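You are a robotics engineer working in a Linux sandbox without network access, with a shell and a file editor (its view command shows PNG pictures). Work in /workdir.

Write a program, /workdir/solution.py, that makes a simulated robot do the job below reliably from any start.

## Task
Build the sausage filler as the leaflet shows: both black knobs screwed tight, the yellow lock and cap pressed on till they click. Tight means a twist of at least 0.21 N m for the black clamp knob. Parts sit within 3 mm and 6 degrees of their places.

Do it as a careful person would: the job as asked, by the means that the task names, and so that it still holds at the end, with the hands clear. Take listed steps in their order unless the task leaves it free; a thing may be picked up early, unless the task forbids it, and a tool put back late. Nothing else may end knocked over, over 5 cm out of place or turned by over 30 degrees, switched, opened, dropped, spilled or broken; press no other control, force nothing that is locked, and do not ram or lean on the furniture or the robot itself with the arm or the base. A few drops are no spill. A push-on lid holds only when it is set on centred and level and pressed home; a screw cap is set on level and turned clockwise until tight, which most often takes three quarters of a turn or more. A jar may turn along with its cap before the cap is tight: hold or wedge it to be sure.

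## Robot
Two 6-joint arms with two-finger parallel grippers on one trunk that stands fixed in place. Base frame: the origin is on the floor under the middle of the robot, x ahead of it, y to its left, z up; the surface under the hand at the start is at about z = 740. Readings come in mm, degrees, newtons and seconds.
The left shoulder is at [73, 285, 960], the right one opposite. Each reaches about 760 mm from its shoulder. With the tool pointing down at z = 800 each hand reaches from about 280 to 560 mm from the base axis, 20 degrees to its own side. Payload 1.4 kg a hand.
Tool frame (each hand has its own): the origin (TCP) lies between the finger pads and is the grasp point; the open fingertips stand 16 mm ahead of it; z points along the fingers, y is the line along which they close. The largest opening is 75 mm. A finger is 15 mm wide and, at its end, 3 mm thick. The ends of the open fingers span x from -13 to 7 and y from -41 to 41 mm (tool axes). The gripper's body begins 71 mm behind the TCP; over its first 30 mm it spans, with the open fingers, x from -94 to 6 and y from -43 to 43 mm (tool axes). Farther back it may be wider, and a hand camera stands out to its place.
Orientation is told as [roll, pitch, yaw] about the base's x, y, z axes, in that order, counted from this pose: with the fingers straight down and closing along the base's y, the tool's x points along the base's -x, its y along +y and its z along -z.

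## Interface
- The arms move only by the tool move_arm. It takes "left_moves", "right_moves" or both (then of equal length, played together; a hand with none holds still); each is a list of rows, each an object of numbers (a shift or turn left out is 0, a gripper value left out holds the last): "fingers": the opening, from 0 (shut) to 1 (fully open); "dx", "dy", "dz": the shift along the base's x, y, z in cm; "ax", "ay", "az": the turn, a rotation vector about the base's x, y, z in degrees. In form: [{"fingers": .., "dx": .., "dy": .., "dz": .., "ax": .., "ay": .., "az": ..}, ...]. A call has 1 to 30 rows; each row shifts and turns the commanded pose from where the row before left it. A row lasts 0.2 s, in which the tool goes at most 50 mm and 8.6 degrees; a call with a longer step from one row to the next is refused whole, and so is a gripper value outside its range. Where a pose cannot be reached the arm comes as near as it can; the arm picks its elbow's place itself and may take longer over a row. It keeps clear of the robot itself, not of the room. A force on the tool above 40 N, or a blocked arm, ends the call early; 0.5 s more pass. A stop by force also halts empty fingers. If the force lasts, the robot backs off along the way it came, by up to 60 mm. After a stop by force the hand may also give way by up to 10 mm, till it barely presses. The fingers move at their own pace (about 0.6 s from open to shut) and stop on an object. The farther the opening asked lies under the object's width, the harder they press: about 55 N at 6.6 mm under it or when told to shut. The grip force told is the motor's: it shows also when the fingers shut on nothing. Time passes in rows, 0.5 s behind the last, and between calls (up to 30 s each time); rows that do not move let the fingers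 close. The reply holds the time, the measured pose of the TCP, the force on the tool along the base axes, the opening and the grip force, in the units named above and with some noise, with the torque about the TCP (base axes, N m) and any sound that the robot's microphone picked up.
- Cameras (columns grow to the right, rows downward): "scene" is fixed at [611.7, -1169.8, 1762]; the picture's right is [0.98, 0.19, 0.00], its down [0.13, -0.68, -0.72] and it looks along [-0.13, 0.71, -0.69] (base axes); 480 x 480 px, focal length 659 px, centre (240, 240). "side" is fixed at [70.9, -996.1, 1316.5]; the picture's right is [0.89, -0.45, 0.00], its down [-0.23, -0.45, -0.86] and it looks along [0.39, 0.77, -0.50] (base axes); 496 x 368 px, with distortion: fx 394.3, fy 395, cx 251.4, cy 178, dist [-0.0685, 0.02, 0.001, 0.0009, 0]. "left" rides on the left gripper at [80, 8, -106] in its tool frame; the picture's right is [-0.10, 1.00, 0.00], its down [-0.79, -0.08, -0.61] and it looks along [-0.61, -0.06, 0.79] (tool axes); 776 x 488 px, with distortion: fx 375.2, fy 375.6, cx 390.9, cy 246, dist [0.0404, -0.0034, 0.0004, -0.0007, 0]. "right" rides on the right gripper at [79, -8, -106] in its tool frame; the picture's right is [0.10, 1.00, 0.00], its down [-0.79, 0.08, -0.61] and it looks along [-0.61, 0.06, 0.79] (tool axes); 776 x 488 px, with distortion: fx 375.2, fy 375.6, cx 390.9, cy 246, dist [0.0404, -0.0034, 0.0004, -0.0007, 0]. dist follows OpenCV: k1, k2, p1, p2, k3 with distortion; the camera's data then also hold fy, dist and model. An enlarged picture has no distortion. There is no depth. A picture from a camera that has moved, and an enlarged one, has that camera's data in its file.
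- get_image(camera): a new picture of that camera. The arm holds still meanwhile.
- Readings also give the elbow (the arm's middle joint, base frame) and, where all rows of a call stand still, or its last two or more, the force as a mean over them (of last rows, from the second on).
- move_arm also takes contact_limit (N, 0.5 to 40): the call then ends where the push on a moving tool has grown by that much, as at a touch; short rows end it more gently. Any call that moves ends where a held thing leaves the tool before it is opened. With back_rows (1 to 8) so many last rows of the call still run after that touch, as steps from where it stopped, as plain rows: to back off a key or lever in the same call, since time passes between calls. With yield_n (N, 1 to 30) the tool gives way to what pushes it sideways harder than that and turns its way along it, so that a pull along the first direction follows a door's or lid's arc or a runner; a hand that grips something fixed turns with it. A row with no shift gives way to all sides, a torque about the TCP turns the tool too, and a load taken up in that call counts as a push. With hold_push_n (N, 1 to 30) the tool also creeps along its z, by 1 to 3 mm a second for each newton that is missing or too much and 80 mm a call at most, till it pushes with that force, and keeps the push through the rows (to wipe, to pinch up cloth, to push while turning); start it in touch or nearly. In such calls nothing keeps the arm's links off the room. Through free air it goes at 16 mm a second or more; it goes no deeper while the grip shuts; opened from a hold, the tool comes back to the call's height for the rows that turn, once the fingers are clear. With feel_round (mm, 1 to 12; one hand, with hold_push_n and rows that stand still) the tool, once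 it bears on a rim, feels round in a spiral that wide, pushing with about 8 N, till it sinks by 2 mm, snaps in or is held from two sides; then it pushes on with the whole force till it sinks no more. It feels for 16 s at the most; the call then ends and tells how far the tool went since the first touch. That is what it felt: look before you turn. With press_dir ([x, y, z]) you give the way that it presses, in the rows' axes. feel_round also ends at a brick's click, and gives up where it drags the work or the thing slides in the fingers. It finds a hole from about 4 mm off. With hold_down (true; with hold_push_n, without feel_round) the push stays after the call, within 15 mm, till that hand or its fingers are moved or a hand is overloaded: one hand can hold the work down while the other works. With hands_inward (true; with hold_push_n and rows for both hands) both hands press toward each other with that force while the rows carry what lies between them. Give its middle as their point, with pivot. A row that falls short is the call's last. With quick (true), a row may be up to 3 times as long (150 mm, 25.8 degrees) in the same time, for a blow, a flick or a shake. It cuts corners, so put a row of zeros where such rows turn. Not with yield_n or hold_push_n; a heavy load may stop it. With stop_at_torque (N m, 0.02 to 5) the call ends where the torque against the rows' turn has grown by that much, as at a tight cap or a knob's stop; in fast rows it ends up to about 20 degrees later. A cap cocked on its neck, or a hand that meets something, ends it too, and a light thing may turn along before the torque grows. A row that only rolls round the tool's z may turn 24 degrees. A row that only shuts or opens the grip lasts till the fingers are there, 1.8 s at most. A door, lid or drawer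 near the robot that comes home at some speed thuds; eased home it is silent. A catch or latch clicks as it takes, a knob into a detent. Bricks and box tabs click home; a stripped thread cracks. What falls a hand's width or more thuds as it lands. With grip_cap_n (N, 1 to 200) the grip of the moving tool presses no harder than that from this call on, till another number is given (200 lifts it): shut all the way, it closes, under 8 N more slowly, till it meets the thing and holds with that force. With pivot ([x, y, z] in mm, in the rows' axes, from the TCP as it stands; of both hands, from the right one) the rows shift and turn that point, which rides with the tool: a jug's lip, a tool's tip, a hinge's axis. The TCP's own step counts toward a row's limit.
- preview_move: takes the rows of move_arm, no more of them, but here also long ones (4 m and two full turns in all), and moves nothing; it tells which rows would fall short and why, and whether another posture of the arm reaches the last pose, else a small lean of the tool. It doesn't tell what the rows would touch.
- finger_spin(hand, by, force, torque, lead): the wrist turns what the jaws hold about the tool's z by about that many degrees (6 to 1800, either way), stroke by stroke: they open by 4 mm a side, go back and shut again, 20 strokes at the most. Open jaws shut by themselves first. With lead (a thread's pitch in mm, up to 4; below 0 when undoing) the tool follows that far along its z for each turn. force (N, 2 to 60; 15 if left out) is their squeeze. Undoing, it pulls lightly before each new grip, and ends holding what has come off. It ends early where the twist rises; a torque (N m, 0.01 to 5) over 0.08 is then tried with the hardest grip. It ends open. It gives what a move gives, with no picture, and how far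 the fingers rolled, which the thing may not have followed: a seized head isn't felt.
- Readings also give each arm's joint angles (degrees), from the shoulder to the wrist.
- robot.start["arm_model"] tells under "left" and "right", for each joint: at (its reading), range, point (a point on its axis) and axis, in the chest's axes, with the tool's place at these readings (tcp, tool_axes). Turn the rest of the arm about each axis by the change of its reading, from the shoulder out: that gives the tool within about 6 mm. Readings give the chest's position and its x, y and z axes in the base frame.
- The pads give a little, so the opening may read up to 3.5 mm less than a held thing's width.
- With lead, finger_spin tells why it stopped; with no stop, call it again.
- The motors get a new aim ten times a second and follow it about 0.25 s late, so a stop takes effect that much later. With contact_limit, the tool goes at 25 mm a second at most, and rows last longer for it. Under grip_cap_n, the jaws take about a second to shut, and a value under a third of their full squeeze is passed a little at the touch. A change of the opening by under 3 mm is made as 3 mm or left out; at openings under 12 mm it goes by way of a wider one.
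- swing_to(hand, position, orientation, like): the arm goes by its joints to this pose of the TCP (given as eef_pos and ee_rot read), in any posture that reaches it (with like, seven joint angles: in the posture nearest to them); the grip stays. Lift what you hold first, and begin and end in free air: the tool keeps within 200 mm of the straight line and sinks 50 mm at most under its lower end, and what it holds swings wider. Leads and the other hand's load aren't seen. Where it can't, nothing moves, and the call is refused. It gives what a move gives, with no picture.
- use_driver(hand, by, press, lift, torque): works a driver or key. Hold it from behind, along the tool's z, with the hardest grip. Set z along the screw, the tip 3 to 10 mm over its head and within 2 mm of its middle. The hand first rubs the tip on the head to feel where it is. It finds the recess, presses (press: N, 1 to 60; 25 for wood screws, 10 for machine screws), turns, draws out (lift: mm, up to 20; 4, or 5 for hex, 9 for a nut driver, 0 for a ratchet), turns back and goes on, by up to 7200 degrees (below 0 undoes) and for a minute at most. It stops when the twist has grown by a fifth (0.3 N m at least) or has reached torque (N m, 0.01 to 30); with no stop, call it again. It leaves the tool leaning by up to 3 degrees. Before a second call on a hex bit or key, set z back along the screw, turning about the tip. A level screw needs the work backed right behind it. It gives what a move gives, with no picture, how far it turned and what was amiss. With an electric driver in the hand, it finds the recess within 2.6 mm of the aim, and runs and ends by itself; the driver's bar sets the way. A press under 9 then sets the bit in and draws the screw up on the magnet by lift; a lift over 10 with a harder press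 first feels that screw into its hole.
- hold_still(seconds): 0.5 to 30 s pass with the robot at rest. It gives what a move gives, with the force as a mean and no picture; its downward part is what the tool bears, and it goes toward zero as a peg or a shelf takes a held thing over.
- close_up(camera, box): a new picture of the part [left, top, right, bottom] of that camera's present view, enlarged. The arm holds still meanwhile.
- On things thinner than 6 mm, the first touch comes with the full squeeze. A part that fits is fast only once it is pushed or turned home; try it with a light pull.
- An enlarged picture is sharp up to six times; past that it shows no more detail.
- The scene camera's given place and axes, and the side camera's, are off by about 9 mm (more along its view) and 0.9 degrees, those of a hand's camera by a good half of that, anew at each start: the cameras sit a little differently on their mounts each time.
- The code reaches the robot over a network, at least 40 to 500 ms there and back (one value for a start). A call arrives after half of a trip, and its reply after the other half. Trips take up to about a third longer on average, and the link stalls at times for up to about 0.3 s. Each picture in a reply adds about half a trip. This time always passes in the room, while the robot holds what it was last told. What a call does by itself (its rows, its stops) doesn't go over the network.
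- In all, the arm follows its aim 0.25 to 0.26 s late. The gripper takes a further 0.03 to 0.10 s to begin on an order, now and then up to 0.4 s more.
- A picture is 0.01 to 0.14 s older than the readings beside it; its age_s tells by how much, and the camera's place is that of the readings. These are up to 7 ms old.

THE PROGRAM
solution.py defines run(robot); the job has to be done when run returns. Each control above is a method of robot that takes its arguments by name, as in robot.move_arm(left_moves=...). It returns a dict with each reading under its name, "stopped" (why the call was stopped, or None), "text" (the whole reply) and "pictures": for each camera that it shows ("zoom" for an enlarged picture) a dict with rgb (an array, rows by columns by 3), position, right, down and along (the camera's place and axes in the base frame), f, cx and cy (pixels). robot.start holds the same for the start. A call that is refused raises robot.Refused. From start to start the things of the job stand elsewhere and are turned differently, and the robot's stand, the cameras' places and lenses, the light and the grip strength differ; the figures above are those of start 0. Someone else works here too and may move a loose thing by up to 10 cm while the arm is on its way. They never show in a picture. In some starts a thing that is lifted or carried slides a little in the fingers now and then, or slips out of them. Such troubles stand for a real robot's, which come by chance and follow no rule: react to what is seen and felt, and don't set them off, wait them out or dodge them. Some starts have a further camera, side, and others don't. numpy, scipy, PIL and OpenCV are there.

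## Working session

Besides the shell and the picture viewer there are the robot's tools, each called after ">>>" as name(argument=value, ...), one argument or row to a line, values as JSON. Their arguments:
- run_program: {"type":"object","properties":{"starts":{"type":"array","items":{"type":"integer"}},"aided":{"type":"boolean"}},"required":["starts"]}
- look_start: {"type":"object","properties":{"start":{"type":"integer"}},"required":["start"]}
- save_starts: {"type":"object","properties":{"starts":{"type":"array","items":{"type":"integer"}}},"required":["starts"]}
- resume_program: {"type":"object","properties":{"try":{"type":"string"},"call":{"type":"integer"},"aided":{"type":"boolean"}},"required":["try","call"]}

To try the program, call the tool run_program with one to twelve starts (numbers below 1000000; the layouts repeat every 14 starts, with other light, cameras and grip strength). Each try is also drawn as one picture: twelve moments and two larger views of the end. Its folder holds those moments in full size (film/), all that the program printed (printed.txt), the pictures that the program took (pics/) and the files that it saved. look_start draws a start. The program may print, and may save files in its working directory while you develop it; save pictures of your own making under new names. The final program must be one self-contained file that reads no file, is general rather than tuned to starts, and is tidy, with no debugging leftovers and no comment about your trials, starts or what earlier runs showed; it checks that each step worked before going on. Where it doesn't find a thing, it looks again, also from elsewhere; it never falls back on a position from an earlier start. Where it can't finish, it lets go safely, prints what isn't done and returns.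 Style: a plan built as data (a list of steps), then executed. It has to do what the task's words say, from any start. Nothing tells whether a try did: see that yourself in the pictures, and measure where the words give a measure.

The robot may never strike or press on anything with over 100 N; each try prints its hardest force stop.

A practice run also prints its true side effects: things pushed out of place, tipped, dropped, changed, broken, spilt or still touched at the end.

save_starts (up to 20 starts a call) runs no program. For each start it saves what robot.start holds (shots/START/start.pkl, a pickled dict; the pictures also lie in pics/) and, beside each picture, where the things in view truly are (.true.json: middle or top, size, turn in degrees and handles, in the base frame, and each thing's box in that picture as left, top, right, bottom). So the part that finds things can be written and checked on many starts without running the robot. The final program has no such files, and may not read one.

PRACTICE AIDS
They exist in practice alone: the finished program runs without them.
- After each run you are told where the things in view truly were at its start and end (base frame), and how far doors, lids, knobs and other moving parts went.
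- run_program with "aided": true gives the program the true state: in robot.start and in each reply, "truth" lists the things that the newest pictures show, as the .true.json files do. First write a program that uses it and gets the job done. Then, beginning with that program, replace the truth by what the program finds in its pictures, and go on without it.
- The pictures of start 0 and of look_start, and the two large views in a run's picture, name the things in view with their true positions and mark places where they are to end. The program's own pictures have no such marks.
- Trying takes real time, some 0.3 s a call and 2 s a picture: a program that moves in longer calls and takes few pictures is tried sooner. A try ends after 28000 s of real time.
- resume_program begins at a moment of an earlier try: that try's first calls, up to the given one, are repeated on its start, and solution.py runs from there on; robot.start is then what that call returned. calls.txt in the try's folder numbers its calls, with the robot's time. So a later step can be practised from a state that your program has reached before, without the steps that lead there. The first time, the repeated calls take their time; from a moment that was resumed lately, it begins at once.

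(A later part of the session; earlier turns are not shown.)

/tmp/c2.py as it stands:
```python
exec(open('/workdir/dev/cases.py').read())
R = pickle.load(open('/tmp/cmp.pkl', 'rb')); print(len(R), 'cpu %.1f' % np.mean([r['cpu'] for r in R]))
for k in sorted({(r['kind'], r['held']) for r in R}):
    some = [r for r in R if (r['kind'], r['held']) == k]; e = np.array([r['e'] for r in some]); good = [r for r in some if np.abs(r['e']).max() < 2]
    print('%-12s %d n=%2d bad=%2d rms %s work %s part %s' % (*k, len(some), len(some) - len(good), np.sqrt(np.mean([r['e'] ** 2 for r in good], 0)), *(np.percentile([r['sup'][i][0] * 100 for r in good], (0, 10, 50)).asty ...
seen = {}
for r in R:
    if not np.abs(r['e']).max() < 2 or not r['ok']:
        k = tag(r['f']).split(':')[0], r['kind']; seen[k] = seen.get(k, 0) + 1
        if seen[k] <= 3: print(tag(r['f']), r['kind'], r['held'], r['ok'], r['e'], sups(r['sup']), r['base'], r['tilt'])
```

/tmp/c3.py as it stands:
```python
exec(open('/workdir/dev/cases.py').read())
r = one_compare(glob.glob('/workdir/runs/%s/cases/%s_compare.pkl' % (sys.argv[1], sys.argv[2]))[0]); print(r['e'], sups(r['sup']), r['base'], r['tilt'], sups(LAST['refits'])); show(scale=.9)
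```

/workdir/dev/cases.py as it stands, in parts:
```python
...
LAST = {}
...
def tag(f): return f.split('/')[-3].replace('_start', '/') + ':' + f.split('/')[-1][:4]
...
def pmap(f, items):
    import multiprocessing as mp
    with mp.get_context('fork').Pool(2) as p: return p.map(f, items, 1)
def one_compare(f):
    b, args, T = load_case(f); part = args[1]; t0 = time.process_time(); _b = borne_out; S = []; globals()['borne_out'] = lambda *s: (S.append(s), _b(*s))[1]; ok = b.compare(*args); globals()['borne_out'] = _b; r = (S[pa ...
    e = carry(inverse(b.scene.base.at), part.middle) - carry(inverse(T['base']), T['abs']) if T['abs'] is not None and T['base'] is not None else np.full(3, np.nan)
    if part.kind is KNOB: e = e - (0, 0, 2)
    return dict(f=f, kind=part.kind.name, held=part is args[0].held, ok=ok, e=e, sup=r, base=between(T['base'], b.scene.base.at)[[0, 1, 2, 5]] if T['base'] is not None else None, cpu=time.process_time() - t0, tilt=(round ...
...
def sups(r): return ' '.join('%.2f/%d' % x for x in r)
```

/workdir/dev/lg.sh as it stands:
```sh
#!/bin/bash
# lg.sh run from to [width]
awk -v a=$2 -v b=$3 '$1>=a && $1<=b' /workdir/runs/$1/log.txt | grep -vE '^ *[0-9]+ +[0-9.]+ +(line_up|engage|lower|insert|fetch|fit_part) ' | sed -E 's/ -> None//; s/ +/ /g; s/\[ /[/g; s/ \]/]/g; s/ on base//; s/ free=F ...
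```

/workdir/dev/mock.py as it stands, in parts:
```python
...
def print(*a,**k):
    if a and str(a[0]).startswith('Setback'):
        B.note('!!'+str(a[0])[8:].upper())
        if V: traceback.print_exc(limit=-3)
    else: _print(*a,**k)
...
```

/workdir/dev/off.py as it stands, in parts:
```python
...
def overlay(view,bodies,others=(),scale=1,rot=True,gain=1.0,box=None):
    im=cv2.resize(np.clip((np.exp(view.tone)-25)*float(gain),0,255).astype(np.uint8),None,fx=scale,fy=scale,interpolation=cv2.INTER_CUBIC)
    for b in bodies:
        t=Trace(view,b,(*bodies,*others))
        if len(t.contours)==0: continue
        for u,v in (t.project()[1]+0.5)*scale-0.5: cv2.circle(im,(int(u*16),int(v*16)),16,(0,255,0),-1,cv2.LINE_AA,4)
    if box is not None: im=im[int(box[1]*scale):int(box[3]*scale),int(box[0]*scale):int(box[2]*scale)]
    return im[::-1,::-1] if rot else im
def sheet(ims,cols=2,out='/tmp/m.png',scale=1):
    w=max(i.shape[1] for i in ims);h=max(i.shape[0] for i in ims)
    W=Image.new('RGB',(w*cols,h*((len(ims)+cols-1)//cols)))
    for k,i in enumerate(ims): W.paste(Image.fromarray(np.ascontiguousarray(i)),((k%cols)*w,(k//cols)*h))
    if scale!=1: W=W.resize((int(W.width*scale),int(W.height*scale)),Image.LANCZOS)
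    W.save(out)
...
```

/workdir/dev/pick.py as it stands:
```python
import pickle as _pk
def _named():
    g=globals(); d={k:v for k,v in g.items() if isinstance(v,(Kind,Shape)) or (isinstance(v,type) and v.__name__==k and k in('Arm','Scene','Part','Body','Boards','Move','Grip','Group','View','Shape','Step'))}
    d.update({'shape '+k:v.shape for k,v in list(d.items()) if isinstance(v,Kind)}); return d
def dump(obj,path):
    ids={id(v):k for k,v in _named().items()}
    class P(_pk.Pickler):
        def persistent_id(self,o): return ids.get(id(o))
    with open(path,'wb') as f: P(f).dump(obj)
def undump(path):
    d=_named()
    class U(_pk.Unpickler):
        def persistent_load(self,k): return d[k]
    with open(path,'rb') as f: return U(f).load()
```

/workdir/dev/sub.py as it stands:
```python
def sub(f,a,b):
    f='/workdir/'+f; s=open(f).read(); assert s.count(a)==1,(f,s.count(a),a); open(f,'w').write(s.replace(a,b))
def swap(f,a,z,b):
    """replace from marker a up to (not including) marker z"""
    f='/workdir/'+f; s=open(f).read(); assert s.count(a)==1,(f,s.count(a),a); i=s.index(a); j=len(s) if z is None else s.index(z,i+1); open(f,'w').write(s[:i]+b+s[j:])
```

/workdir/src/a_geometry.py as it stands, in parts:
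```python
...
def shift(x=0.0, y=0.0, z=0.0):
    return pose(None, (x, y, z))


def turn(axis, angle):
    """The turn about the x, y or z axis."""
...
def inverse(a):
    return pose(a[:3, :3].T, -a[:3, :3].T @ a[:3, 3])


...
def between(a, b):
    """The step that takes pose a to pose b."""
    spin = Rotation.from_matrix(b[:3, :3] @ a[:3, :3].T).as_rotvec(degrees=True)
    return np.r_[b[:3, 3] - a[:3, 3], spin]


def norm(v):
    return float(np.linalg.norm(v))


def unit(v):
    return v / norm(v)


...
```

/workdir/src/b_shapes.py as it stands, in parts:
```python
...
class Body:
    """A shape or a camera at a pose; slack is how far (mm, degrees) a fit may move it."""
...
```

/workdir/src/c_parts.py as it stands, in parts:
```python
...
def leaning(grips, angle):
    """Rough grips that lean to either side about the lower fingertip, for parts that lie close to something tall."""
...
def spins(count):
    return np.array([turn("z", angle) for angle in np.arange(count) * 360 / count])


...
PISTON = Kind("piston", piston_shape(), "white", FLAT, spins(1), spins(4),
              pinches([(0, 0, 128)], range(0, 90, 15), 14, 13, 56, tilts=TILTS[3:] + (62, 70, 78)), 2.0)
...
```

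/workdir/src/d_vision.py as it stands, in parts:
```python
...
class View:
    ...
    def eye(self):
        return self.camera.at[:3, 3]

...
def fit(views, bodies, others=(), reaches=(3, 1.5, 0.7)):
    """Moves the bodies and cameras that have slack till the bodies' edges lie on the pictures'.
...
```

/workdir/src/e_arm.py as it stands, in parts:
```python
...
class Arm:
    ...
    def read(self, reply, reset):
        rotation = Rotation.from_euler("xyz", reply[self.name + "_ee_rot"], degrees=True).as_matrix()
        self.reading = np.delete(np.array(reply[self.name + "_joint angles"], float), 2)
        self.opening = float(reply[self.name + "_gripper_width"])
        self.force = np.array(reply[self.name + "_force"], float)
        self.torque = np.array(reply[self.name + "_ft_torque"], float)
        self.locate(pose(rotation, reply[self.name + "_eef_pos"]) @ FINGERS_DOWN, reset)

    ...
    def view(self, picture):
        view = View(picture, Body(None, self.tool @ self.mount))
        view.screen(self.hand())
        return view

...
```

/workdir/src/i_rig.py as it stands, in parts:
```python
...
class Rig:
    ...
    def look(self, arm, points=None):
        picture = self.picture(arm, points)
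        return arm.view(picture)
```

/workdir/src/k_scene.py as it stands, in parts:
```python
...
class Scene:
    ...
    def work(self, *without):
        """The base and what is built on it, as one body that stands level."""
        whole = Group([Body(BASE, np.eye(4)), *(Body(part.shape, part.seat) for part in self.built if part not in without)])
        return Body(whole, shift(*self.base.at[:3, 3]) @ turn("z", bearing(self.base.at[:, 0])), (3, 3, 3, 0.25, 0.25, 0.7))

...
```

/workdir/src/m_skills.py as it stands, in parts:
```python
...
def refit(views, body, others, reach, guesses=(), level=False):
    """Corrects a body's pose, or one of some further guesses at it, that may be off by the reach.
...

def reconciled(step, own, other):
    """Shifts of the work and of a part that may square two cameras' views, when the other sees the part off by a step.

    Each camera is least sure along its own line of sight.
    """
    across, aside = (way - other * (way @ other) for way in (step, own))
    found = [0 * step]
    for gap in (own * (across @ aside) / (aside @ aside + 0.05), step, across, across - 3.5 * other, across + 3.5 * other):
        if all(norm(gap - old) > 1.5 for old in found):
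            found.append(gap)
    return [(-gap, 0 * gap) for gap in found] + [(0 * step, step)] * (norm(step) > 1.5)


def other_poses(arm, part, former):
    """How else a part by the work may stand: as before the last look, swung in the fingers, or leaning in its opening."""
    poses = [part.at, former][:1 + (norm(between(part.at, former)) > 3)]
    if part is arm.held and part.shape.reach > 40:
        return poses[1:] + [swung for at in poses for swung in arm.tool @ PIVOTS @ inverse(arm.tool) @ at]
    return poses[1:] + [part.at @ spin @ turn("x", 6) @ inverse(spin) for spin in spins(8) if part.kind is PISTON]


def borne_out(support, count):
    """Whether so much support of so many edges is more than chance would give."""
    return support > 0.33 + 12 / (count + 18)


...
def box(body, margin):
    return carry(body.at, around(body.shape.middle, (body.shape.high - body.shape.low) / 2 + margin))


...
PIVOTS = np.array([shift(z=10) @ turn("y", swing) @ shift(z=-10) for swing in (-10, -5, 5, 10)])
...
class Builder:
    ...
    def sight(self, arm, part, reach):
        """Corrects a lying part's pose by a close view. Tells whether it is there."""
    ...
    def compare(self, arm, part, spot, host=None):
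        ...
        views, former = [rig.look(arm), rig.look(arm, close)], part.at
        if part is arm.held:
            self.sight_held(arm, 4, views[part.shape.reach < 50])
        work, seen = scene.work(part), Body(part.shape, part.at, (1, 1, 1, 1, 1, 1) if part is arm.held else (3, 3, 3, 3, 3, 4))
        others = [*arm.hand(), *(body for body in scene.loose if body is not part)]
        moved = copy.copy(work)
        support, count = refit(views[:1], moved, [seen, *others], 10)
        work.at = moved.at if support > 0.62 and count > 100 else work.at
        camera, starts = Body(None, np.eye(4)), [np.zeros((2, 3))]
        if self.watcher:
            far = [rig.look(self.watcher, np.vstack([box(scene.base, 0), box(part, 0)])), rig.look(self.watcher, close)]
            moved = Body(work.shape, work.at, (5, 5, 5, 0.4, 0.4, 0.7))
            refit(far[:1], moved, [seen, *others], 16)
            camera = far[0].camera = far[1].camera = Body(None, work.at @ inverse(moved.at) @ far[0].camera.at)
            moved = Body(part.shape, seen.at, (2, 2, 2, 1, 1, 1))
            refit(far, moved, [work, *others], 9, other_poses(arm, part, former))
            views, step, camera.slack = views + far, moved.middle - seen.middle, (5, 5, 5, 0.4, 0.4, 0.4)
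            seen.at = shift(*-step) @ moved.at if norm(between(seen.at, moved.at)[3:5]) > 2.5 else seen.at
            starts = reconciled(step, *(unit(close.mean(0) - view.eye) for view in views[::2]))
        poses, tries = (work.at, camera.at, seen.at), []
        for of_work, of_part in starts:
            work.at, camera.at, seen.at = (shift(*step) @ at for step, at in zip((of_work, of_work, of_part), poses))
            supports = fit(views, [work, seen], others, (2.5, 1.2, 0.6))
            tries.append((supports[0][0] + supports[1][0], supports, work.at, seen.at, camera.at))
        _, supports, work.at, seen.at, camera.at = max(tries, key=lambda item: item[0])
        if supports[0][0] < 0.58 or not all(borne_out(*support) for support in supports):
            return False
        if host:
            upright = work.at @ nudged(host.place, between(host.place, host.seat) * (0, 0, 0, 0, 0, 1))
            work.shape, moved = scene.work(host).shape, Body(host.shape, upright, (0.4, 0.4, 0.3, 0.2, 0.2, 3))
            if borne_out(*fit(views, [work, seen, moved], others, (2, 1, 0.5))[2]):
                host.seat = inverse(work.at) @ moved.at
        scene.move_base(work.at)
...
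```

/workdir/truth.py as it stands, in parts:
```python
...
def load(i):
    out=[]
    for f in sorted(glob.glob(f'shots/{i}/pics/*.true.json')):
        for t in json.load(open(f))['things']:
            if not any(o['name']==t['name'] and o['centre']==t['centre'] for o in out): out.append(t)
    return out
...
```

```bash
cd /workdir && export OMP_NUM_THREADS=1 OPENBLAS_NUM_THREADS=1; cp /tmp/cmp.pkl /tmp/cmp_old.pkl; python3 /tmp/c2.py; python3 /tmp/c3.py 043_start36 0422; python3 /tmp/c3.py 043_start39 0356
```

```text
652 cpu 2.1
barrel       0 n=14 bad= 0 rms [0.6 0.4 0.3] work [65 66 76] part [80 85 89]
barrel       1 n=29 bad= 0 rms [0.5 0.5 0.3] work [65 70 76] part [81 84 89]
black knob   0 n=20 bad= 0 rms [0.6 0.8 0.2] work [60 66 73] part [61 87 89]
black knob   1 n=41 bad= 2 rms [0.6 0.8 0.4] work [64 66 74] part [84 87 90]
blue ring    0 n=22 bad= 2 rms [0.7 0.5 0.5] work [73 75 77] part [43 62 85]
blue ring    1 n=45 bad= 0 rms [0.4 0.5 0.3] work [72 73 76] part [77 78 84]
hand wheel   0 n=11 bad= 1 rms [0.7 0.8 0.3] work [63 63 67] part [65 68 77]
hand wheel   1 n=46 bad= 5 rms [0.6 0.8 0.4] work [61 65 69] part [35 72 79]
nozzle       0 n=18 bad= 0 rms [0.7 0.6 0.5] work [80 81 84] part [60 75 81]
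nozzle       1 n=38 bad= 1 rms [0.8 0.5 0.5] work [78 81 83] part [65 73 78]
piston       0 n=26 bad=14 rms [0.8 1.  0.7] work [58 77 79] part [47 59 64]
piston       1 n=72 bad=25 rms [0.7 0.8 0.8] work [61 63 72] part [50 56 67]
red bridge   0 n=13 bad= 2 rms [0.4 0.8 0.3] work [65 70 74] part [77 79 83]
red bridge   1 n=69 bad= 1 rms [0.6 0.8 0.5] work [56 64 73] part [65 81 89]
washer       0 n=22 bad= 0 rms [0.7 0.9 0.3] work [65 67 73] part [86 89 92]
washer       1 n=50 bad= 0 rms [0.7 0.9 0.4] work [59 66 73] part [65 76 85]
yellow cap   0 n= 9 bad= 0 rms [0.6 0.7 0.1] work [68 70 73] part [90 90 94]
yellow cap   1 n=18 bad= 0 rms [0.7 0.8 0.5] work [68 69 71] part [81 83 90]
yellow lock  0 n=18 bad= 2 rms [0.5 0.5 0.7] work [70 74 81] part [68 79 85]
yellow lock  1 n=71 bad=23 rms [0.8 0.6 0.9] work [65 74 80] part [72 78 83]
041/1:0241 yellow lock True True [ 3.7  1.6 -3. ] 0.79/564 0.55/148 [ 1.8 -0.9  0.4  0.3] (0.9, 167.0)
041/1:0247 yellow lock True True [ 3.2  2.9 -8.7] 0.83/455 0.59/132 [ 1.7 -1.5  0.8  0.4] (0.7, 166.0)
041/1:0260 yellow lock False True [ 4.4  0.  -7.3] 0.82/503 0.74/156 [-1.2  0.2  0.1  0.1] (3.0, 180.0)
041/12:0439 piston False True [ 1.4  5.2 -0.7] 0.80/631 0.57/196 [ 4.1 -2.4 -0.2 -1.1] (1.7, 0.0)
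041/12:0479 piston False True [ 2.6  3.4 -1.4] 0.82/636 0.64/175 [ 2.6 -1.  -0.2 -0.8] (1.2, 0.0)
041/2:0283 piston False True [-0.1  0.6 -2.2] 0.79/675 0.63/159 [4.3 0.5 0.9 0.5] (1.2, 0.0)
041/20:0138 nozzle True True [ 1.6  2.9 -1.9] 0.85/893 0.61/332 [ 1.1 -2.1 -0.7 -0.1] (94.7, 0.0)
041/4:0460 piston True True [-1.1 -1.7  2.2] 0.68/513 0.69/344 [ 3.3  2.6 -3.8 -0.7] (0.3, 0.0)
041/4:0474 piston True True [-3.5 -2.9  3.7] 0.61/519 0.73/335 [ 4.5  5.5 -1.9 -0.2] (0.3, 0.0)
041/4:0486 piston True True [-2.7 -2.2  2.6] 0.64/529 0.70/350 [ 9.5  0.5 -1.8 -0.5] (1.2, 1.0)
041/9:0307 yellow lock True False [  -3.1 -117.     1.7] 0.40/1404 0.63/294 [  -0.7   -5.3    0.  -174.5] (1.0, 1.0)
041/9:0317 yellow lock True False [  -7.8 -123.3    3.7] 0.55/1278 0.88/289 [  -1.8   -5.    -1.7 -174.1] (1.5, 1.0)
041/9:0333 yellow lock True False [  -9.  -122.3    4.4] 0.44/1234 0.84/289 [  -1.3   -5.    -2.3 -174.1] (1.2, 1.0)
043/29:0397 piston False True [-0.9  2.6 -0.2] 0.79/908 0.62/203 [ 1.9  1.3 -0.1 -0. ] (0.8, 0)
043/29:0497 red bridge True False [1.9 2.1 0.9] 0.55/1190 0.74/470 [-1.3 -7.7  1.7 -0.5] (0.3, 0)
043/29:0956 hand wheel True True [-0.3  2.5  0.3] 0.70/1849 0.86/898 [ 1.1  3.3 -0.2  0.3] (0.7, 0)
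043/32:0319 blue ring False False [ 1.5  0.8 -5.9] 0.74/1776 0.34/552 [ 3.3 -1.3  0.2 -0.5] (0.1, 8)
043/32:0323 blue ring False True [-0.4 -0.7  2.9] 0.75/1757 0.39/814 [ 3.3 -1.   0.5 -0.5] (1.4, 8)
043/32:0979 hand wheel True False [-1.9  0.9 -5.6] 0.70/1810 0.34/765 [ 3.9  0.2  2.6 -0.5] (0.3, 9)
043/32:0996 hand wheel True True [ 0.3 -4.3  1.8] 0.67/2024 0.37/620 [ 5.2  0.4  2.2 -0.6] (3.0, 8)
043/32:1004 hand wheel True True [ 0.9 -4.   1.3] 0.68/1822 0.38/614 [ 3.2  0.7  2.8 -0.4] (1.4, 7)
043/33:0452 red bridge True False [ 1.  -1.9 -0.1] 0.57/1282 0.90/667 [1.5 1.3 0.4 1.3] (1.1, 1)
043/34:0449 piston False True [ 4.3 -0.4 -1.3] 0.61/919 0.64/210 [-4.7  1.5  4.  -1. ] (0.6, 0)
043/34:0488 piston False True [ 3.5  0.1 -1.7] 0.59/960 0.71/218 [-1.8  0.1  2.7 -1.5] (0.6, 0)
043/34:0503 piston True True [-2.8  2.5  3.6] 0.69/818 0.55/497 [ 4.7  3.5 -2.9 -0.8] (0.2, 0)
043/34:0826 black knob True True [-0.   2.3 -0.5] 0.75/1420 0.84/243 [ 4.5  0.2  0.6 -1. ] (0.9, 1)
043/34:0835 black knob True True [ 0.3  2.1 -0.4] 0.77/1398 0.85/235 [ 4.5 -0.6  1.2 -1. ] (0.3, 0)
043/36:0422 piston True False [-0.2 13.5  5.1] 0.69/926 0.35/477 [ 2.1 -1.7  0.7 -0.8] (4.1, 2)
043/36:0432 piston True False [ 0.7 15.1  5.8] 0.70/871 0.31/498 [ 2.1 -1.7  0.7 -0.8] (2.3, 4)
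043/36:0437 piston True True [ 1.3 22.1  0.9] 0.66/1041 0.36/501 [ 2.7 -1.4  1.7 -1.1] (12.1, 4)
043/38:0423 piston True True [ -4.1  -4.7 -10.8] 0.75/771 0.47/411 [ 0.2  8.8  3.2 -0. ] (1.1, 9)
043/38:0431 piston True True [ -8.1  -6.1 -13.5] 0.76/761 0.46/415 [-0.1 14.8  7.1 -0.1] (0.5, 11)
043/38:0446 piston True True [ -4.   -4.1 -10.7] 0.79/794 0.48/384 [-1.2  9.   3.7 -0.1] (11.2, 12)
043/38:1166 hand wheel False True [-2.1 -3.7 -2.2] 0.73/2124 0.43/997 [ 1.6  0.8 -0.5 -0.3] (2.1, 3)
043/39:0316 piston False True [-0.2  2.4  0.3] 0.75/1176 0.61/228 [ 0.9 -3.2 -0.1  0.1] (1.3, 0)
043/39:0356 piston False False [11.   1.  -4.6] 0.68/1085 0.23/225 [ 1.5 -3.   0.   0.6] (0.0, 7)
043/39:0360 piston False False [11.   1.  -2.1] 0.69/1066 0.25/241 [ 1.5 -3.   0.   0.6] (0.0, 7)
043/41:0245 yellow lock True True [-2.2 -0.3  1.7] 0.84/531 0.85/214 [ 3.4 -2.5  0.1  0.6] (0.5, 1)
043/41:0324 yellow lock True True [-2.1 -0.2  1.6] 0.82/647 0.86/170 [ 3.6 -2.5  0.1  0.6] (0.5, 0)
043/41:0539 yellow lock True True [-3.1  1.6 -0.4] 0.76/514 0.76/100 [4.4 2.2 3.3 0.2] (6.6, 1)
043/41:0912 red bridge False True [-3.1 -4.8 -4.8] 0.73/1367 0.54/443 [ 3.1  1.  -0.6  0.4] (1.4, 0)
043/41:0967 red bridge False True [ 0.4  0.2 -5.1] 0.74/1316 0.48/462 [ 3.9 -0.1 -0.6  0.3] (0.5, 4)
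[-1.1 -0.6  0.7] 0.66/922 0.67/499 [ 2.1 -1.8  0.7 -0.8] (2.1, 2) 0.77/79 0.78/26 0.67/541 0.73/311
[-1.   0.8 -1.3] 0.69/1094 0.66/236 [ 1.7 -2.9 -0.2  0.1] (6.9, 7) 0.69/261 0.71/567 0.66/152
```

```bash
cd /workdir && export OMP_NUM_THREADS=1 OPENBLAS_NUM_THREADS=1; for c in "043_start38 0431" "043_start38 0446" "043_start41 0967" "043_start32 0996" "043_start38 1166" "043_start32 0323" "043_start41 0912" "043_start38 0423"; do echo -n "$c: "; python3 /tmp/c3.py $c; done
```

```text
043_start38 0431: [ -3.6  -3.2 -11.4] 0.80/781 0.51/393 [-2.2 10.4  4.9 -0.1] (10.5, 11) 0.70/53 0.00/0 0.72/539 0.40/295
043_start38 0446: [ -4.   -4.1 -10.7] 0.79/794 0.48/384 [-1.2  9.   3.7 -0.1] (11.2, 12) 0.71/52 0.00/0 0.75/535 0.36/279
043_start41 0967: [ 0.4  0.2 -5.1] 0.74/1316 0.48/462 [ 3.9 -0.1 -0.6  0.3] (0.5, 4) 0.67/258 0.80/459 0.48/269
043_start32 0996: [ 0.3 -4.3  1.8] 0.67/2024 0.37/620 [ 5.2  0.4  2.2 -0.6] (3.0, 8) 0.38/179 0.66/344 0.70/921 0.40/226
043_start38 1166: [-2.1 -3.7 -2.2] 0.73/2124 0.43/997 [ 1.6  0.8 -0.5 -0.3] (2.1, 3) 0.64/357 0.73/904 0.60/498
043_start32 0323: [-0.4 -0.7  2.9] 0.75/1757 0.39/814 [ 3.3 -1.   0.5 -0.5] (1.4, 8) 0.75/344 0.71/441 0.46/374
043_start41 0912: [-3.1 -4.8 -4.8] 0.73/1367 0.54/443 [ 3.1  1.  -0.6  0.4] (1.4, 0) 0.68/285 0.78/461 0.79/242
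043_start38 0423: [ -4.1  -4.7 -10.8] 0.75/771 0.47/411 [ 0.2  8.8  3.2 -0. ] (1.1, 9) 0.72/57 0.00/0 0.68/536 0.33/307
```

```bash
cd /workdir && ./dev/lg.sh 043_start38 410 452 190
```

```text
 411 890.5 sight_square left piston sup 0.78/44 yaw 7.8 true 7.0
 411 890.5 sight left piston 16 -> True sup 0.78/44 err [3.7 4.6 2.3] est [438.5 -110.5 91.3] true [434.2 -111.4 89] tilt 0.0/0 yaw 7.8/97.0
 412 893.2 glide left [759.8 233.6 885] -> True miss [2.7 0.1 10.8 0 -0.9 0.1] F [0 0 3]
 414 893.2 sight_square left piston sup 0.69/41 yaw 6.4 true 7.0
 414 893.2 sight left piston 5 -> True sup 0.69/41 err [2.4 4.4 2.3] est [437.5 -109.7 91.3] true [434.2 -111.4 89] tilt 0.0/0 yaw 6.4/97.0
 414 893.2 grasp left piston  40.00
 416 898.5 settle left [758.5 233.4 885] [0 0 0] 2.00 2 miss [-0.7 -2.2 6.8 -0.2 -0.4 -0.2] F [-8 1 1]
 417 900.7 glide left [758.5 233.4 869] 6 -> True miss [1.1 -1.4 2.5 -0 -0.4 -0.3] F [10 -2 -2]
 417 900.7 settle left [758.5 233.4 869] [0 0 0] 2.20 3 miss [1.1 -1.4 2.5 -0 -0.4 -0.3] F [10 -2 -2]
 420 904.7 sight_held left 6 -> True sup 0.69/47 open 13.3 err [-2.2 3.9 1.9] tilt 10.8
 420 904.7 =take -> True opening 13.3
 421 911.9 drive left [43.5 -8 125.2 -9.1 90.2 0.7] -> True q [44 -8 124 -8 90 1] F [-0 -1 1]
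 422 911.9 sight_held left 8 -> True sup 0.71/55 open 13.3 err [0.8 2.5 -7.3] tilt 6.1
 423 916.8 drive right [15.8 2.4 109.5 55.3 74.4 4.8] -> True q [16 3 109 55 74 5] F [-2 -1 2]
 423 916.8 watch left [0 0 169.1] 124 right
 425 916.8 sight_held left 4 <<run_path>.View object at 0x7f96353c1ed0> -> True sup 0.72/57 open 13.3 err [0.6 2.7 -7.2] tilt 6.2
 427 916.8 compare left piston [0 0 169.1] -> True sup 0.75/769 0.33/424 true [-4.8 0.1 272] relerr [-4.1 -4.7 -10.8] base [0.2 8.8 3.2 -0] tilt 1.1/9 yaw -90.7/-1
 428 922.6 glide left [375.5 -1.3 1048.4] 4 -> True miss [1.3 0.5 4.6 -0.6 -0.5 0.2] F [5 -5 1]
 431 927.3 settle left [374.9 -0.8 1047.8] [124.6 0.3 44] 2.00 5 True miss [-1 -0.9 1.3 -0.2 -0.6 0.4] F [3 -4 -1]
 433 927.3 sight_held left 4 <<run_path>.View object at 0x7f9622f0b750> -> True sup 0.70/53 open 13.3 err [-1.9 5.6 -7.2] tilt 4.3
 435 927.3 compare left piston [0 0 169.1] barrel -> True sup 0.76/625 0.42/406 0.87/135 true [3.9 5.5 272] relerr [-8.1 -6.1 -13.5] base [-0.1 14.8 7.1 -0.1] tilt 0.5/11 yaw -90.3/0
 439 938 settle left [376.8 3.9 1049.7] [123.4 1.5 40.7] 0.60 5 True miss [-0.4 -0.3 0.3 0.1 -0.2 -0.4] F [4 -4 -2]
 440 940.7 dip miss [-0.8 -2.2 0.1 -0.1 -0.1 -0.2] dq [-0.3, 1.11, 0.03, 0.28, -0.05, -0.05] F [-1 1 -1]
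 440 940.7 =engage -> [0 0.2 59.1] offset [2.2 2.2 103.9 1 0.2 0.7]
 441 943.6 glide left [377.5 4.8 1026.1] 5 force=[0 0 0] -> True miss [-1.8 1.3 -9.6 1.4 1.1 0] F [-1 -1 3]
 442 945.9 glide left [379.6 1.8 1021.8] 5 force=[0 0 0] -> True miss [-1.6 3.6 -13.2 1.8 1.9 0.2] F [-1 1 4]
 443 948.3 glide left [381.5 -1.3 1021.1] 5 force=[-0 -0 -3] -> True miss [-5.7 2.6 -11.3 0.7 2.5 0.1] F [-5 4 2]
 444 950.8 glide left [385.2 -1.1 1018.6] 5 force=[-0 -0 -6] -> True miss [-6.1 3.8 -11.9 1.5 3.3 0.2] F [-3 1 10]
 445 954 ! move_arm {} stopped in row 10 (left hand): the arm was blocked; the commanded pose is now the measured one
 445 954 glide left [388.2 -2.5 1016.8] 5 force=[-0 -0 -9] -> False miss [-12.2 5.8 -16.4 2.7 4.3 -0.3] F [-1 0 -0]
 445 954 =lower -> False offset [9.3 -35.9 97.6 -4.9 -0.9 0.3]
 448 956.9 sight_held left 4 <<run_path>.View object at 0x7f9622f0b3d0> -> True sup 0.71/52 open 13.3 err [-0.3 2.9 -6.2] tilt 3.5
 450 956.9 compare left piston [0 0 169.1] -> True sup 0.79/794 0.37/377 true [16.6 -16.9 279] relerr [-4 -4.1 -10.7] base [-1.2 9 3.7 -0.1] tilt 11.2/12 yaw -89.9/1
 451 966.6 glide left [381.3 -7.1 1047.7] 4 -> True miss [1 -1.8 1.5 -0.7 -1 -0.2] F [-5 5 -6]
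```

View /tmp/m.png

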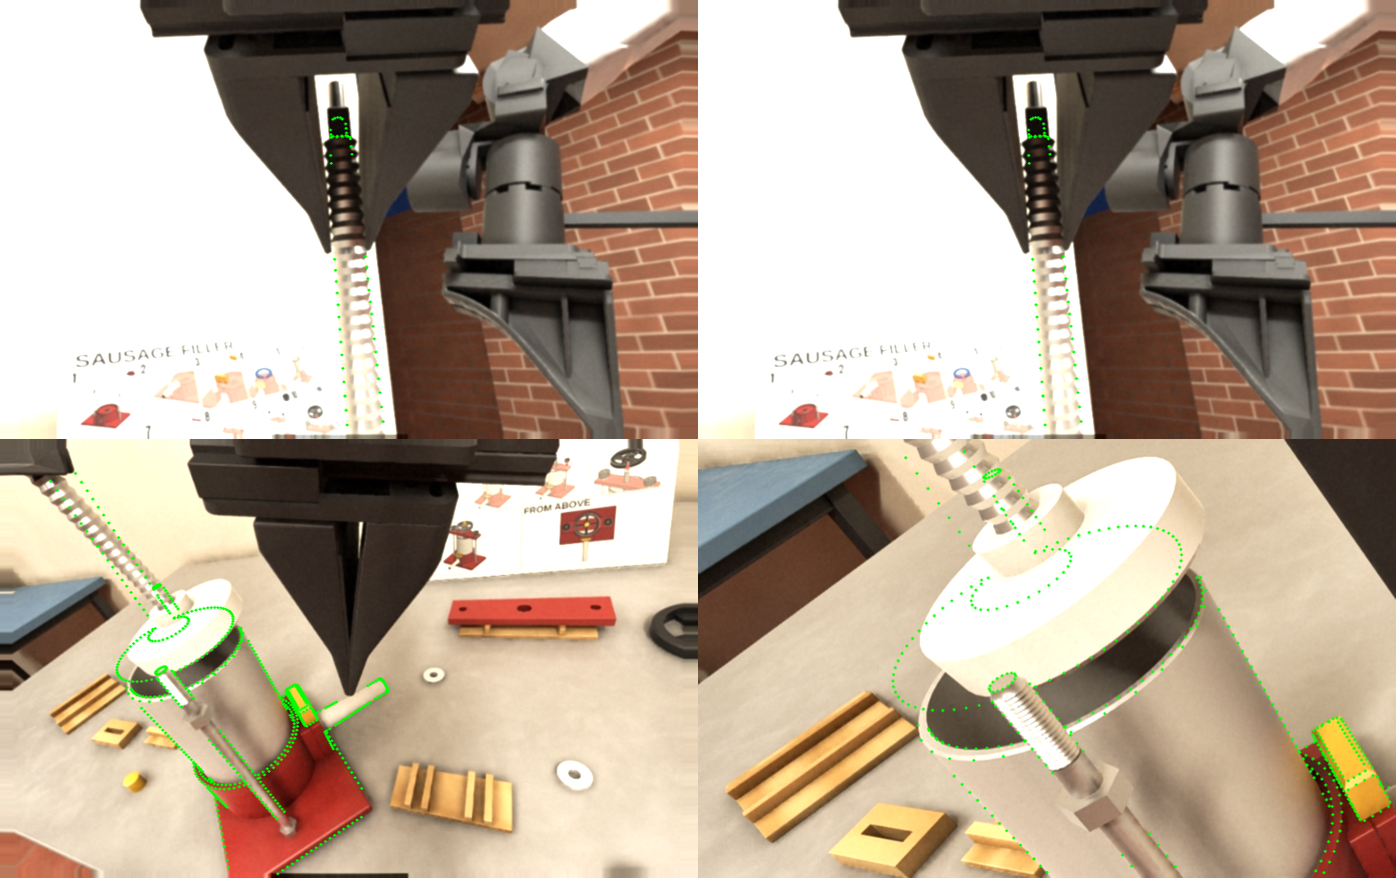

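```bash
cd /workdir && export OMP_NUM_THREADS=1 OPENBLAS_NUM_THREADS=1; python3 - <<'EOF'
exec(open('/workdir/dev/sub.py').read())
sub('src/m_skills.py', "refit(far, moved, [work, *others], 9, other_poses(arm, part, former))", "refit(far, moved, [work, *others], 18 if part.kind is PISTON else 9, other_poses(arm, part, former))")
EOF
cat > /tmp/c4.py <<'EOF'
exec(open('/workdir/dev/cases.py').read())
old = pickle.load(open('/tmp/cmp_old.pkl', 'rb')); old = [r for r in old if r['kind'] in sys.argv[1].split(',') and (len(sys.argv) < 3 or sys.argv[2] in r['f'])]
R = pmap(one_compare, [r['f'] for r in old]); pickle.dump(R, open('/tmp/cmp4.pkl', 'wb'))
for held in (0, 1):
    for name, X in (('old', old), ('new', R)):
        e = np.array([r['e'] for r in X if r['held'] == held and r['ok']]); n = np.abs(e).max(1)
        print(held, name, len(e), 'rms', np.sqrt((e ** 2).mean(0)), '>2:', (n > 2).sum(), '>4:', (n > 4).sum(), 'cpu %.1f' % np.mean([r['cpu'] for r in X]))
for a, r in zip(old, R):
    if np.abs(r['e']).max() > 3.2 or not r['ok']: print(tag(r['f']), r['held'], r['ok'], a['e'], r['e'], sups(r['sup']), r['tilt'])
EOF
time python3 /tmp/c4.py piston
```

```text
0 old 22 rms [2.5 1.9 1.6] >2: 10 >4: 4 cpu 2.3
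0 new 24 rms [8.3 1.7 2.5] >2: 12 >4: 7 cpu 2.9
1 old 62 rms [2.  3.4 3. ] >2: 15 >4: 7 cpu 2.3
1 new 63 rms [1.4 1.2 1.8] >2: 8 >4: 2 cpu 2.9
041/12:0439 False True [ 1.4  5.2 -0.7] [13.   3.   9.8] 0.79/633 0.40/217 (4.3, 0.0)
041/12:0479 False True [ 2.6  3.4 -1.4] [ 2.6  3.4 -1.4] 0.82/636 0.64/175 (1.2, 0.0)
041/4:0474 True True [-3.5 -2.9  3.7] [-3.5 -2.9  3.7] 0.61/519 0.73/335 (0.3, 0.0)
041/4:0503 True False [-14.1   0.1   6.9] [-14.1   0.1   6.9] 0.54/496 0.69/341 (8.8, 1.0)
041/4:0521 True False [-15.1   0.3   7.7] [-15.1   0.3   7.7] 0.56/490 0.68/343 (7.5, 1.0)
041/4:0539 True False [-14.6   0.    8.1] [-14.6   0.    8.1] 0.48/484 0.66/342 (8.3, 1.0)
041/4:0557 True False [-16.4  -1.7  10.4] [-16.4  -1.7  10.4] 0.54/486 0.66/346 (6.7, 1.0)
041/4:0575 True False [-12.6  -0.4  11.6] [-12.6  -0.4  11.6] 0.47/472 0.65/345 (9.8, 1.0)
041/4:0593 True False [-14.   -0.1   7.8] [-14.   -0.1   7.8] 0.56/484 0.69/336 (8.7, 1.0)
041/4:0611 True False [-13.8   0.6  10.1] [-13.8   0.6  10.1] 0.57/481 0.68/338 (8.8, 2.0)
041/4:0629 True True [-6.8 -1.3  4.4] [-6.8 -1.3  4.4] 0.58/483 0.72/331 (1.3, 1.0)
041/4:0647 True False [-5.2 -0.8  3.2] [-10.9   1.5   4.5] 0.58/485 0.70/338 (3.0, 1.0)
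043/29:0397 False True [-0.9  2.6 -0.2] [11.6 -4.8  0.8] 0.78/908 0.60/104 (3.7, 0)
043/33:0335 False True [ 0.4  1.3 -0.1] [ 3.3  2.  -1.2] 0.79/996 0.46/176 (5.0, 0)
043/34:0449 False True [ 4.3 -0.4 -1.3] [ 4.5 -0.4 -1.9] 0.62/920 0.64/209 (0.5, 0)
043/34:0488 False True [ 3.5  0.1 -1.7] [ 3.5  0.1 -1.7] 0.59/960 0.71/218 (0.6, 0)
043/34:0503 True True [-2.8  2.5  3.6] [-2.8  2.5  3.6] 0.69/818 0.55/497 (0.2, 0)
043/36:0496 True False [-3.2  8.1  1.6] [-3.2  8.1  1.6] 0.58/862 0.65/509 (0.4, 5)
043/36:0540 False True [ 1.  -1.4 -0.1] [ 9.5  1.2 -2.7] 0.80/948 0.52/116 (4.4, 0)
043/38:0423 True True [ -4.1  -4.7 -10.8] [ -4.1  -4.6 -10.8] 0.75/771 0.47/412 (1.0, 9)
043/38:0512 False False [-7.9 -2.8 -4.6] [-0.1  0.8  0.3] 0.64/778 0.37/191 (0.1, 0)
043/38:0575 False True [-5.2 -2.5 -3.1] [-5.  -2.5 -2.9] 0.65/797 0.44/159 (1.2, 0)
043/39:0316 False False [-0.2  2.4  0.3] [-1.4  1.7  0.3] 0.74/1180 0.39/130 (0.1, 0)
043/39:0429 False True [11.2  0.  -4.6] [24.  -0.7 -1.2] 0.71/1154 0.64/265 (6.5, 8)
043/39:0433 False True [11.2  0.  -2.1] [24.4 -0.2 -1.4] 0.69/1133 0.55/272 (6.1, 8)
real	2m31.668s
user	4m45.431s
sys	0m4.328s
```

```bash
cd /workdir && export OMP_NUM_THREADS=1 OPENBLAS_NUM_THREADS=1; python3 - <<'EOF'
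exec(open('/workdir/dev/sub.py').read())
S = 'src/m_skills.py'
swap(S, "def other_poses(", "def borne_out(", '''def seen_from_afar(views, arm, part, former, others):
    """Where the other hand's views may show a part by the work.

    If it does not fit well nearby, it is also sought farther off, as it stood before the last look, and leaning.
    """
    swings = arm.tool @ PIVOTS @ inverse(arm.tool) if part is arm.held and part.shape.reach > 40 else PIVOTS[:0]
    near, far = (Body(part.shape, part.at, (2, 2, 2, 1, 1, 1)) for _ in range(2))
    if refit(views, near, others, 9, swings @ part.at)[0] > 0.7:
        return [near]
    leaning_poses = [part.at @ spin @ turn("x", 6) @ inverse(spin) for spin in spins(8)]
    refit(views, far, others, 18, [former, *swings @ former, *swings @ part.at, *leaning_poses])
    return [near, far][:1 + (norm(between(near.at, far.at)[:5]) > 2)]


''')
swap(S, "        camera, starts = Body(None, np.eye(4))", "        _, supports, work.at, seen.at, camera.at = max(", '''        camera, starts = Body(None, np.eye(4)), [(np.zeros(3), seen.at)]
        if self.watcher:
            far = [rig.look(self.watcher, np.vstack([box(scene.base, 0), box(part, 0)])), rig.look(self.watcher, close)]
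            moved = Body(work.shape, work.at, (5, 5, 5, 0.4, 0.4, 0.7))
            refit(far[:1], moved, [seen, *others], 16)
            camera = far[0].camera = far[1].camera = Body(None, work.at @ inverse(moved.at) @ far[0].camera.at)
            views, starts = views + far, []
            for moved in seen_from_afar(far, arm, part, former, [work, *others]):
                starts += reconciled(seen, moved, *(unit(close.mean(0) - view.eye) for view in views[::2]))
            camera.slack = 5, 5, 5, 0.4, 0.4, 0.4
        poses, tries = (work.at, camera.at), []
        for step, seen.at in starts:
            work.at, camera.at = shift(*step) @ poses
            supports = fit(views, [work, seen], others, (2.5, 1.2, 0.6))
            tries.append((sum(support * count / (count + 30) for support, count in supports), supports, work.at, seen.at, camera.at))
''')
swap(S, "def reconciled(", "def seen_from_afar(", '''def reconciled(part, seen, own, other):
    """Shifts of the work, each with a pose of the part, that may square two cameras' views of it.

    The other camera has seen it elsewhere. Each is least sure along its own line of sight.
    """
    step = seen.middle - part.middle
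    at = shift(*-step) @ seen.at if norm(between(part.at, seen.at)[3:5]) > 2.5 else part.at
    across, aside = (way - other * (way @ other) for way in (step, own))
    found = [0 * step]
    for gap in (own * (across @ aside) / (aside @ aside + 0.05), step, across, across - 3.5 * other, across + 3.5 * other):
        if all(norm(gap - old) > 1.5 for old in found):
            found.append(gap)
    return [(-gap, at) for gap in found] + [(0 * step, shift(*step) @ at)] * (norm(step) > 1.5)


''')
EOF
time python3 /tmp/c4.py piston,"red bridge","hand wheel" 043_
```

```text
0 old 36 rms [2.  1.6 1.7] >2: 10 >4: 5 cpu 2.7
0 new 40 rms [5.7 1.4 1.4] >2: 10 >4: 6 cpu 3.4
1 old 134 rms [1.1 2.5 1.9] >2: 14 >4: 7 cpu 2.7
1 new 137 rms [0.8 1.  1.1] >2: 9 >4: 1 cpu 3.4
043/29:0497 True False [1.9 2.1 0.9] [1.9 2.1 0.9] 0.55/1190 0.74/470 (0.3, 0)
043/33:0452 True False [ 1.  -1.9 -0.1] [ 1.  -1.9 -0.1] 0.57/1282 0.90/667 (1.1, 1)
043/34:0449 False True [ 4.3 -0.4 -1.3] [ 4.3 -0.4 -1.3] 0.61/919 0.64/210 (0.6, 0)
043/34:0488 False True [ 3.5  0.1 -1.7] [ 3.5  0.1 -1.7] 0.59/960 0.71/218 (0.6, 0)
043/34:0503 True True [-2.8  2.5  3.6] [-2.8  2.5  3.6] 0.69/818 0.55/497 (0.2, 0)
043/36:0496 True False [-3.2  8.1  1.6] [-3.2  8.1  1.6] 0.58/862 0.65/509 (0.4, 5)
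043/38:0423 True True [ -4.1  -4.7 -10.8] [ -4.1  -4.7 -10.8] 0.75/771 0.47/411 (1.1, 9)
043/38:0512 False True [-7.9 -2.8 -4.6] [-7.9 -2.8 -4.6] 0.64/814 0.54/130 (1.1, 0)
043/38:0575 False True [-5.2 -2.5 -3.1] [-5.2 -2.5 -3.1] 0.65/792 0.45/149 (1.2, 0)
043/39:0429 False True [11.2  0.  -4.6] [24.  -0.7 -1.2] 0.71/1154 0.64/265 (6.5, 8)
043/39:0433 False True [11.2  0.  -2.1] [24.4 -0.2 -1.4] 0.69/1133 0.55/272 (6.1, 8)
043/41:0912 False True [-3.1 -4.8 -4.8] [-3.1 -4.8 -4.8] 0.73/1367 0.54/443 (1.4, 0)
real	5m16.595s
user	10m9.826s
sys	0m7.623s
```

```bash
cd /workdir && export OMP_NUM_THREADS=1 OPENBLAS_NUM_THREADS=1; cat > /tmp/c5.py <<'EOF'
exec(open('/workdir/dev/cases.py').read())
ims = []
for a in sys.argv[1:]:
    run, n = a.split(':')
    r = one_compare(glob.glob('/workdir/runs/%s/cases/%s_compare.pkl' % (run, n))[0]); print(a, r['e'], sups(r['sup']), r['base'], r['tilt'], sups(LAST['refits']))
    views, bodies, others, _ = LAST['fit']; ims += [cv2.resize(overlay(v, bodies, others, gain=1.2), (776, 488)) for v in views[1::2]]
sheet(ims, 2, '/tmp/m.png', .75)
EOF
rm /tmp/m.png; python3 /tmp/c5.py 043_start39:0429 043_start41:0912 043_start38:0512; ./dev/lg.sh 043_start41 900 935 170
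```

```text
043_start39:0429 [24.  -0.7 -1.2] 0.71/1154 0.64/265 [   0.8   -2.9   -0.  -179.7] (6.5, 8) 0.72/253 0.66/540 0.36/80 0.60/177
043_start41:0912 [-3.1 -4.8 -4.8] 0.73/1367 0.54/443 [ 3.1  1.  -0.6  0.4] (1.4, 0) 0.68/285 0.78/461 0.79/242
043_start38:0512 [-7.9 -2.8 -4.6] 0.64/814 0.54/130 [-5.1  7.1  0.7 -0.6] (1.1, 0) 0.45/176 0.76/512 0.67/64 0.59/71
 900 1821.5 compare right red bridge [0 0 203.2] None -> True sup 0.57/1072 0.87/533 true [-1.5 -0.1 212] relerr [0.6 0.6 -0.4] base [3.6 1.1 0.1 0.4] tilt 1.5/1 yaw 0.4/
 902 1828.1 settle right [411 -75.3 961.2] [-3 -0 16.9] 0.60 2 False miss [0.5 0.1 -0.1 0.5 1.2 -0.4] F [5 3 -1]
 903 1830.8 dip miss [-0.4 0 -1 -0.2 0.2 -0.1] dq [-0.06, 1.19, 0.12, -0.2, -0.08, -0.11] F [0 -0 1]
 903 1830.8 =engage -> [0 0 169.2] offset [-0.2 -0.1 29 -1 0.3 0.5]
 904 1833.1 glide right [411.1 -75.3 938.8] 5 force=[0 0 0] -> True miss [0.3 0.7 0.6 -0.4 0.2 -0.2] F [0 1 1]
 905 1835.4 glide right [411 -75.5 924.3] 5 force=[0 0 0] -> True miss [0.2 -0.1 -8.2 0 0.6 0] F [2 0 6]
 906 1837.1 glide right [411.1 -75.2 923.8] 5 force=[0 0 0] -> True miss [-0 0.4 -8.4 -0.1 0.6 0.1] F [-1 1 5]
 907 1838.8 glide right [411.2 -75.4 923.8] 5 force=[-0 -0 -3] -> True miss [0.6 0.7 -7.5 -0.3 0.3 0] F [0 1 11]
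 908 1840.4 glide right [410.9 -75.5 923.8] 5 force=[-0 -0 -6] -> True miss [0.6 -0.2 -6.3 -0.4 0.4 0] F [-2 -1 15]
 909 1842.1 glide right [410.8 -75.2 923.8] 5 force=[-0 -0 -9] -> True miss [0.7 0.1 -5.4 -0.4 0.3 0.1] F [-1 -2 20]
 909 1842.1 =lower -> True offset [-0.4 0.8 5.5 -0.1 -0.5 -0.1]
 910 1843.8 glide right [410.1 -75.3 929.2] -> True miss [-0.5 -0.2 -2.7 -0.1 0.4 -0] F [0 -1 7]
 912 1847.5 let_go right  30 
 916 1847.5 compare right red bridge [-0 -0 178.7] -> True sup 0.73/1367 0.54/443 true [-1.1 -1 184] relerr [-3.1 -4.8 -4.8] base [3.1 1 -0.6 0.4] tilt 1.4/0 yaw 0.4/-180
 916 1847.5 inspect right red bridge  -> True hue 0.58/95 0.54/95 0.62/129 0.60/129
 916 1847.5 grasp right red bridge  77.78
 918 1855.2 settle right [415.6 -77.6 945.3] [0 0 0] 2.00 2 miss [0 0.5 1.5 -0.5 -0.2 -0.4] F [-2 -0 2]
 919 1857.5 glide right [415.6 -77.6 929.3] 6 -> True miss [-1.1 -2.1 -0.1 -0.3 0.2 -0.1] F [1 -1 2]
 922 1861.9 settle right [415.6 -77.6 929.3] [0 0 0] 2.20 3 miss [0 -0.2 -1.9 -0.1 0.9 0.1] F [-0 -1 4]
 925 1867 sight_held right 6 -> True sup 0.92/141 open 43.7 err [3.2 0.4 -0.2] tilt 1.3
 927 1867 sight_held right 4 <<run_path>.View object at 0x7ff83b729d50> -> True sup 0.92/138 open 43.7 err [3.3 0.6 -0.2] tilt 1.1
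 929 1867 compare right red bridge [0 0 238.2] -> True sup 0.78/947 0.90/577 true [-4.7 -0.7 251] relerr [1.2 0.7 0.1] base [3.7 0.7 -0.3 0.4] tilt 1.3/2 yaw -0.1/-180
 930 1873.8 glide right [411.6 -76.1 994] 4 -> True miss [0 2.5 3.5 0.5 -0.5 0.3] F [8 6 2]
 932 1877 settle right [411.3 -76.3 993.4] [-2.4 0 14.8] 2.00 5 True miss [0.3 0 0.2 -0.4 -0.9 -0] F [7 4 0]
 934 1877 sight_held right 4 <<run_path>.View object at 0x7ff83b729e50> -> True sup 0.91/138 open 43.7 err [3.9 -0.1 -0] tilt 1.3
```

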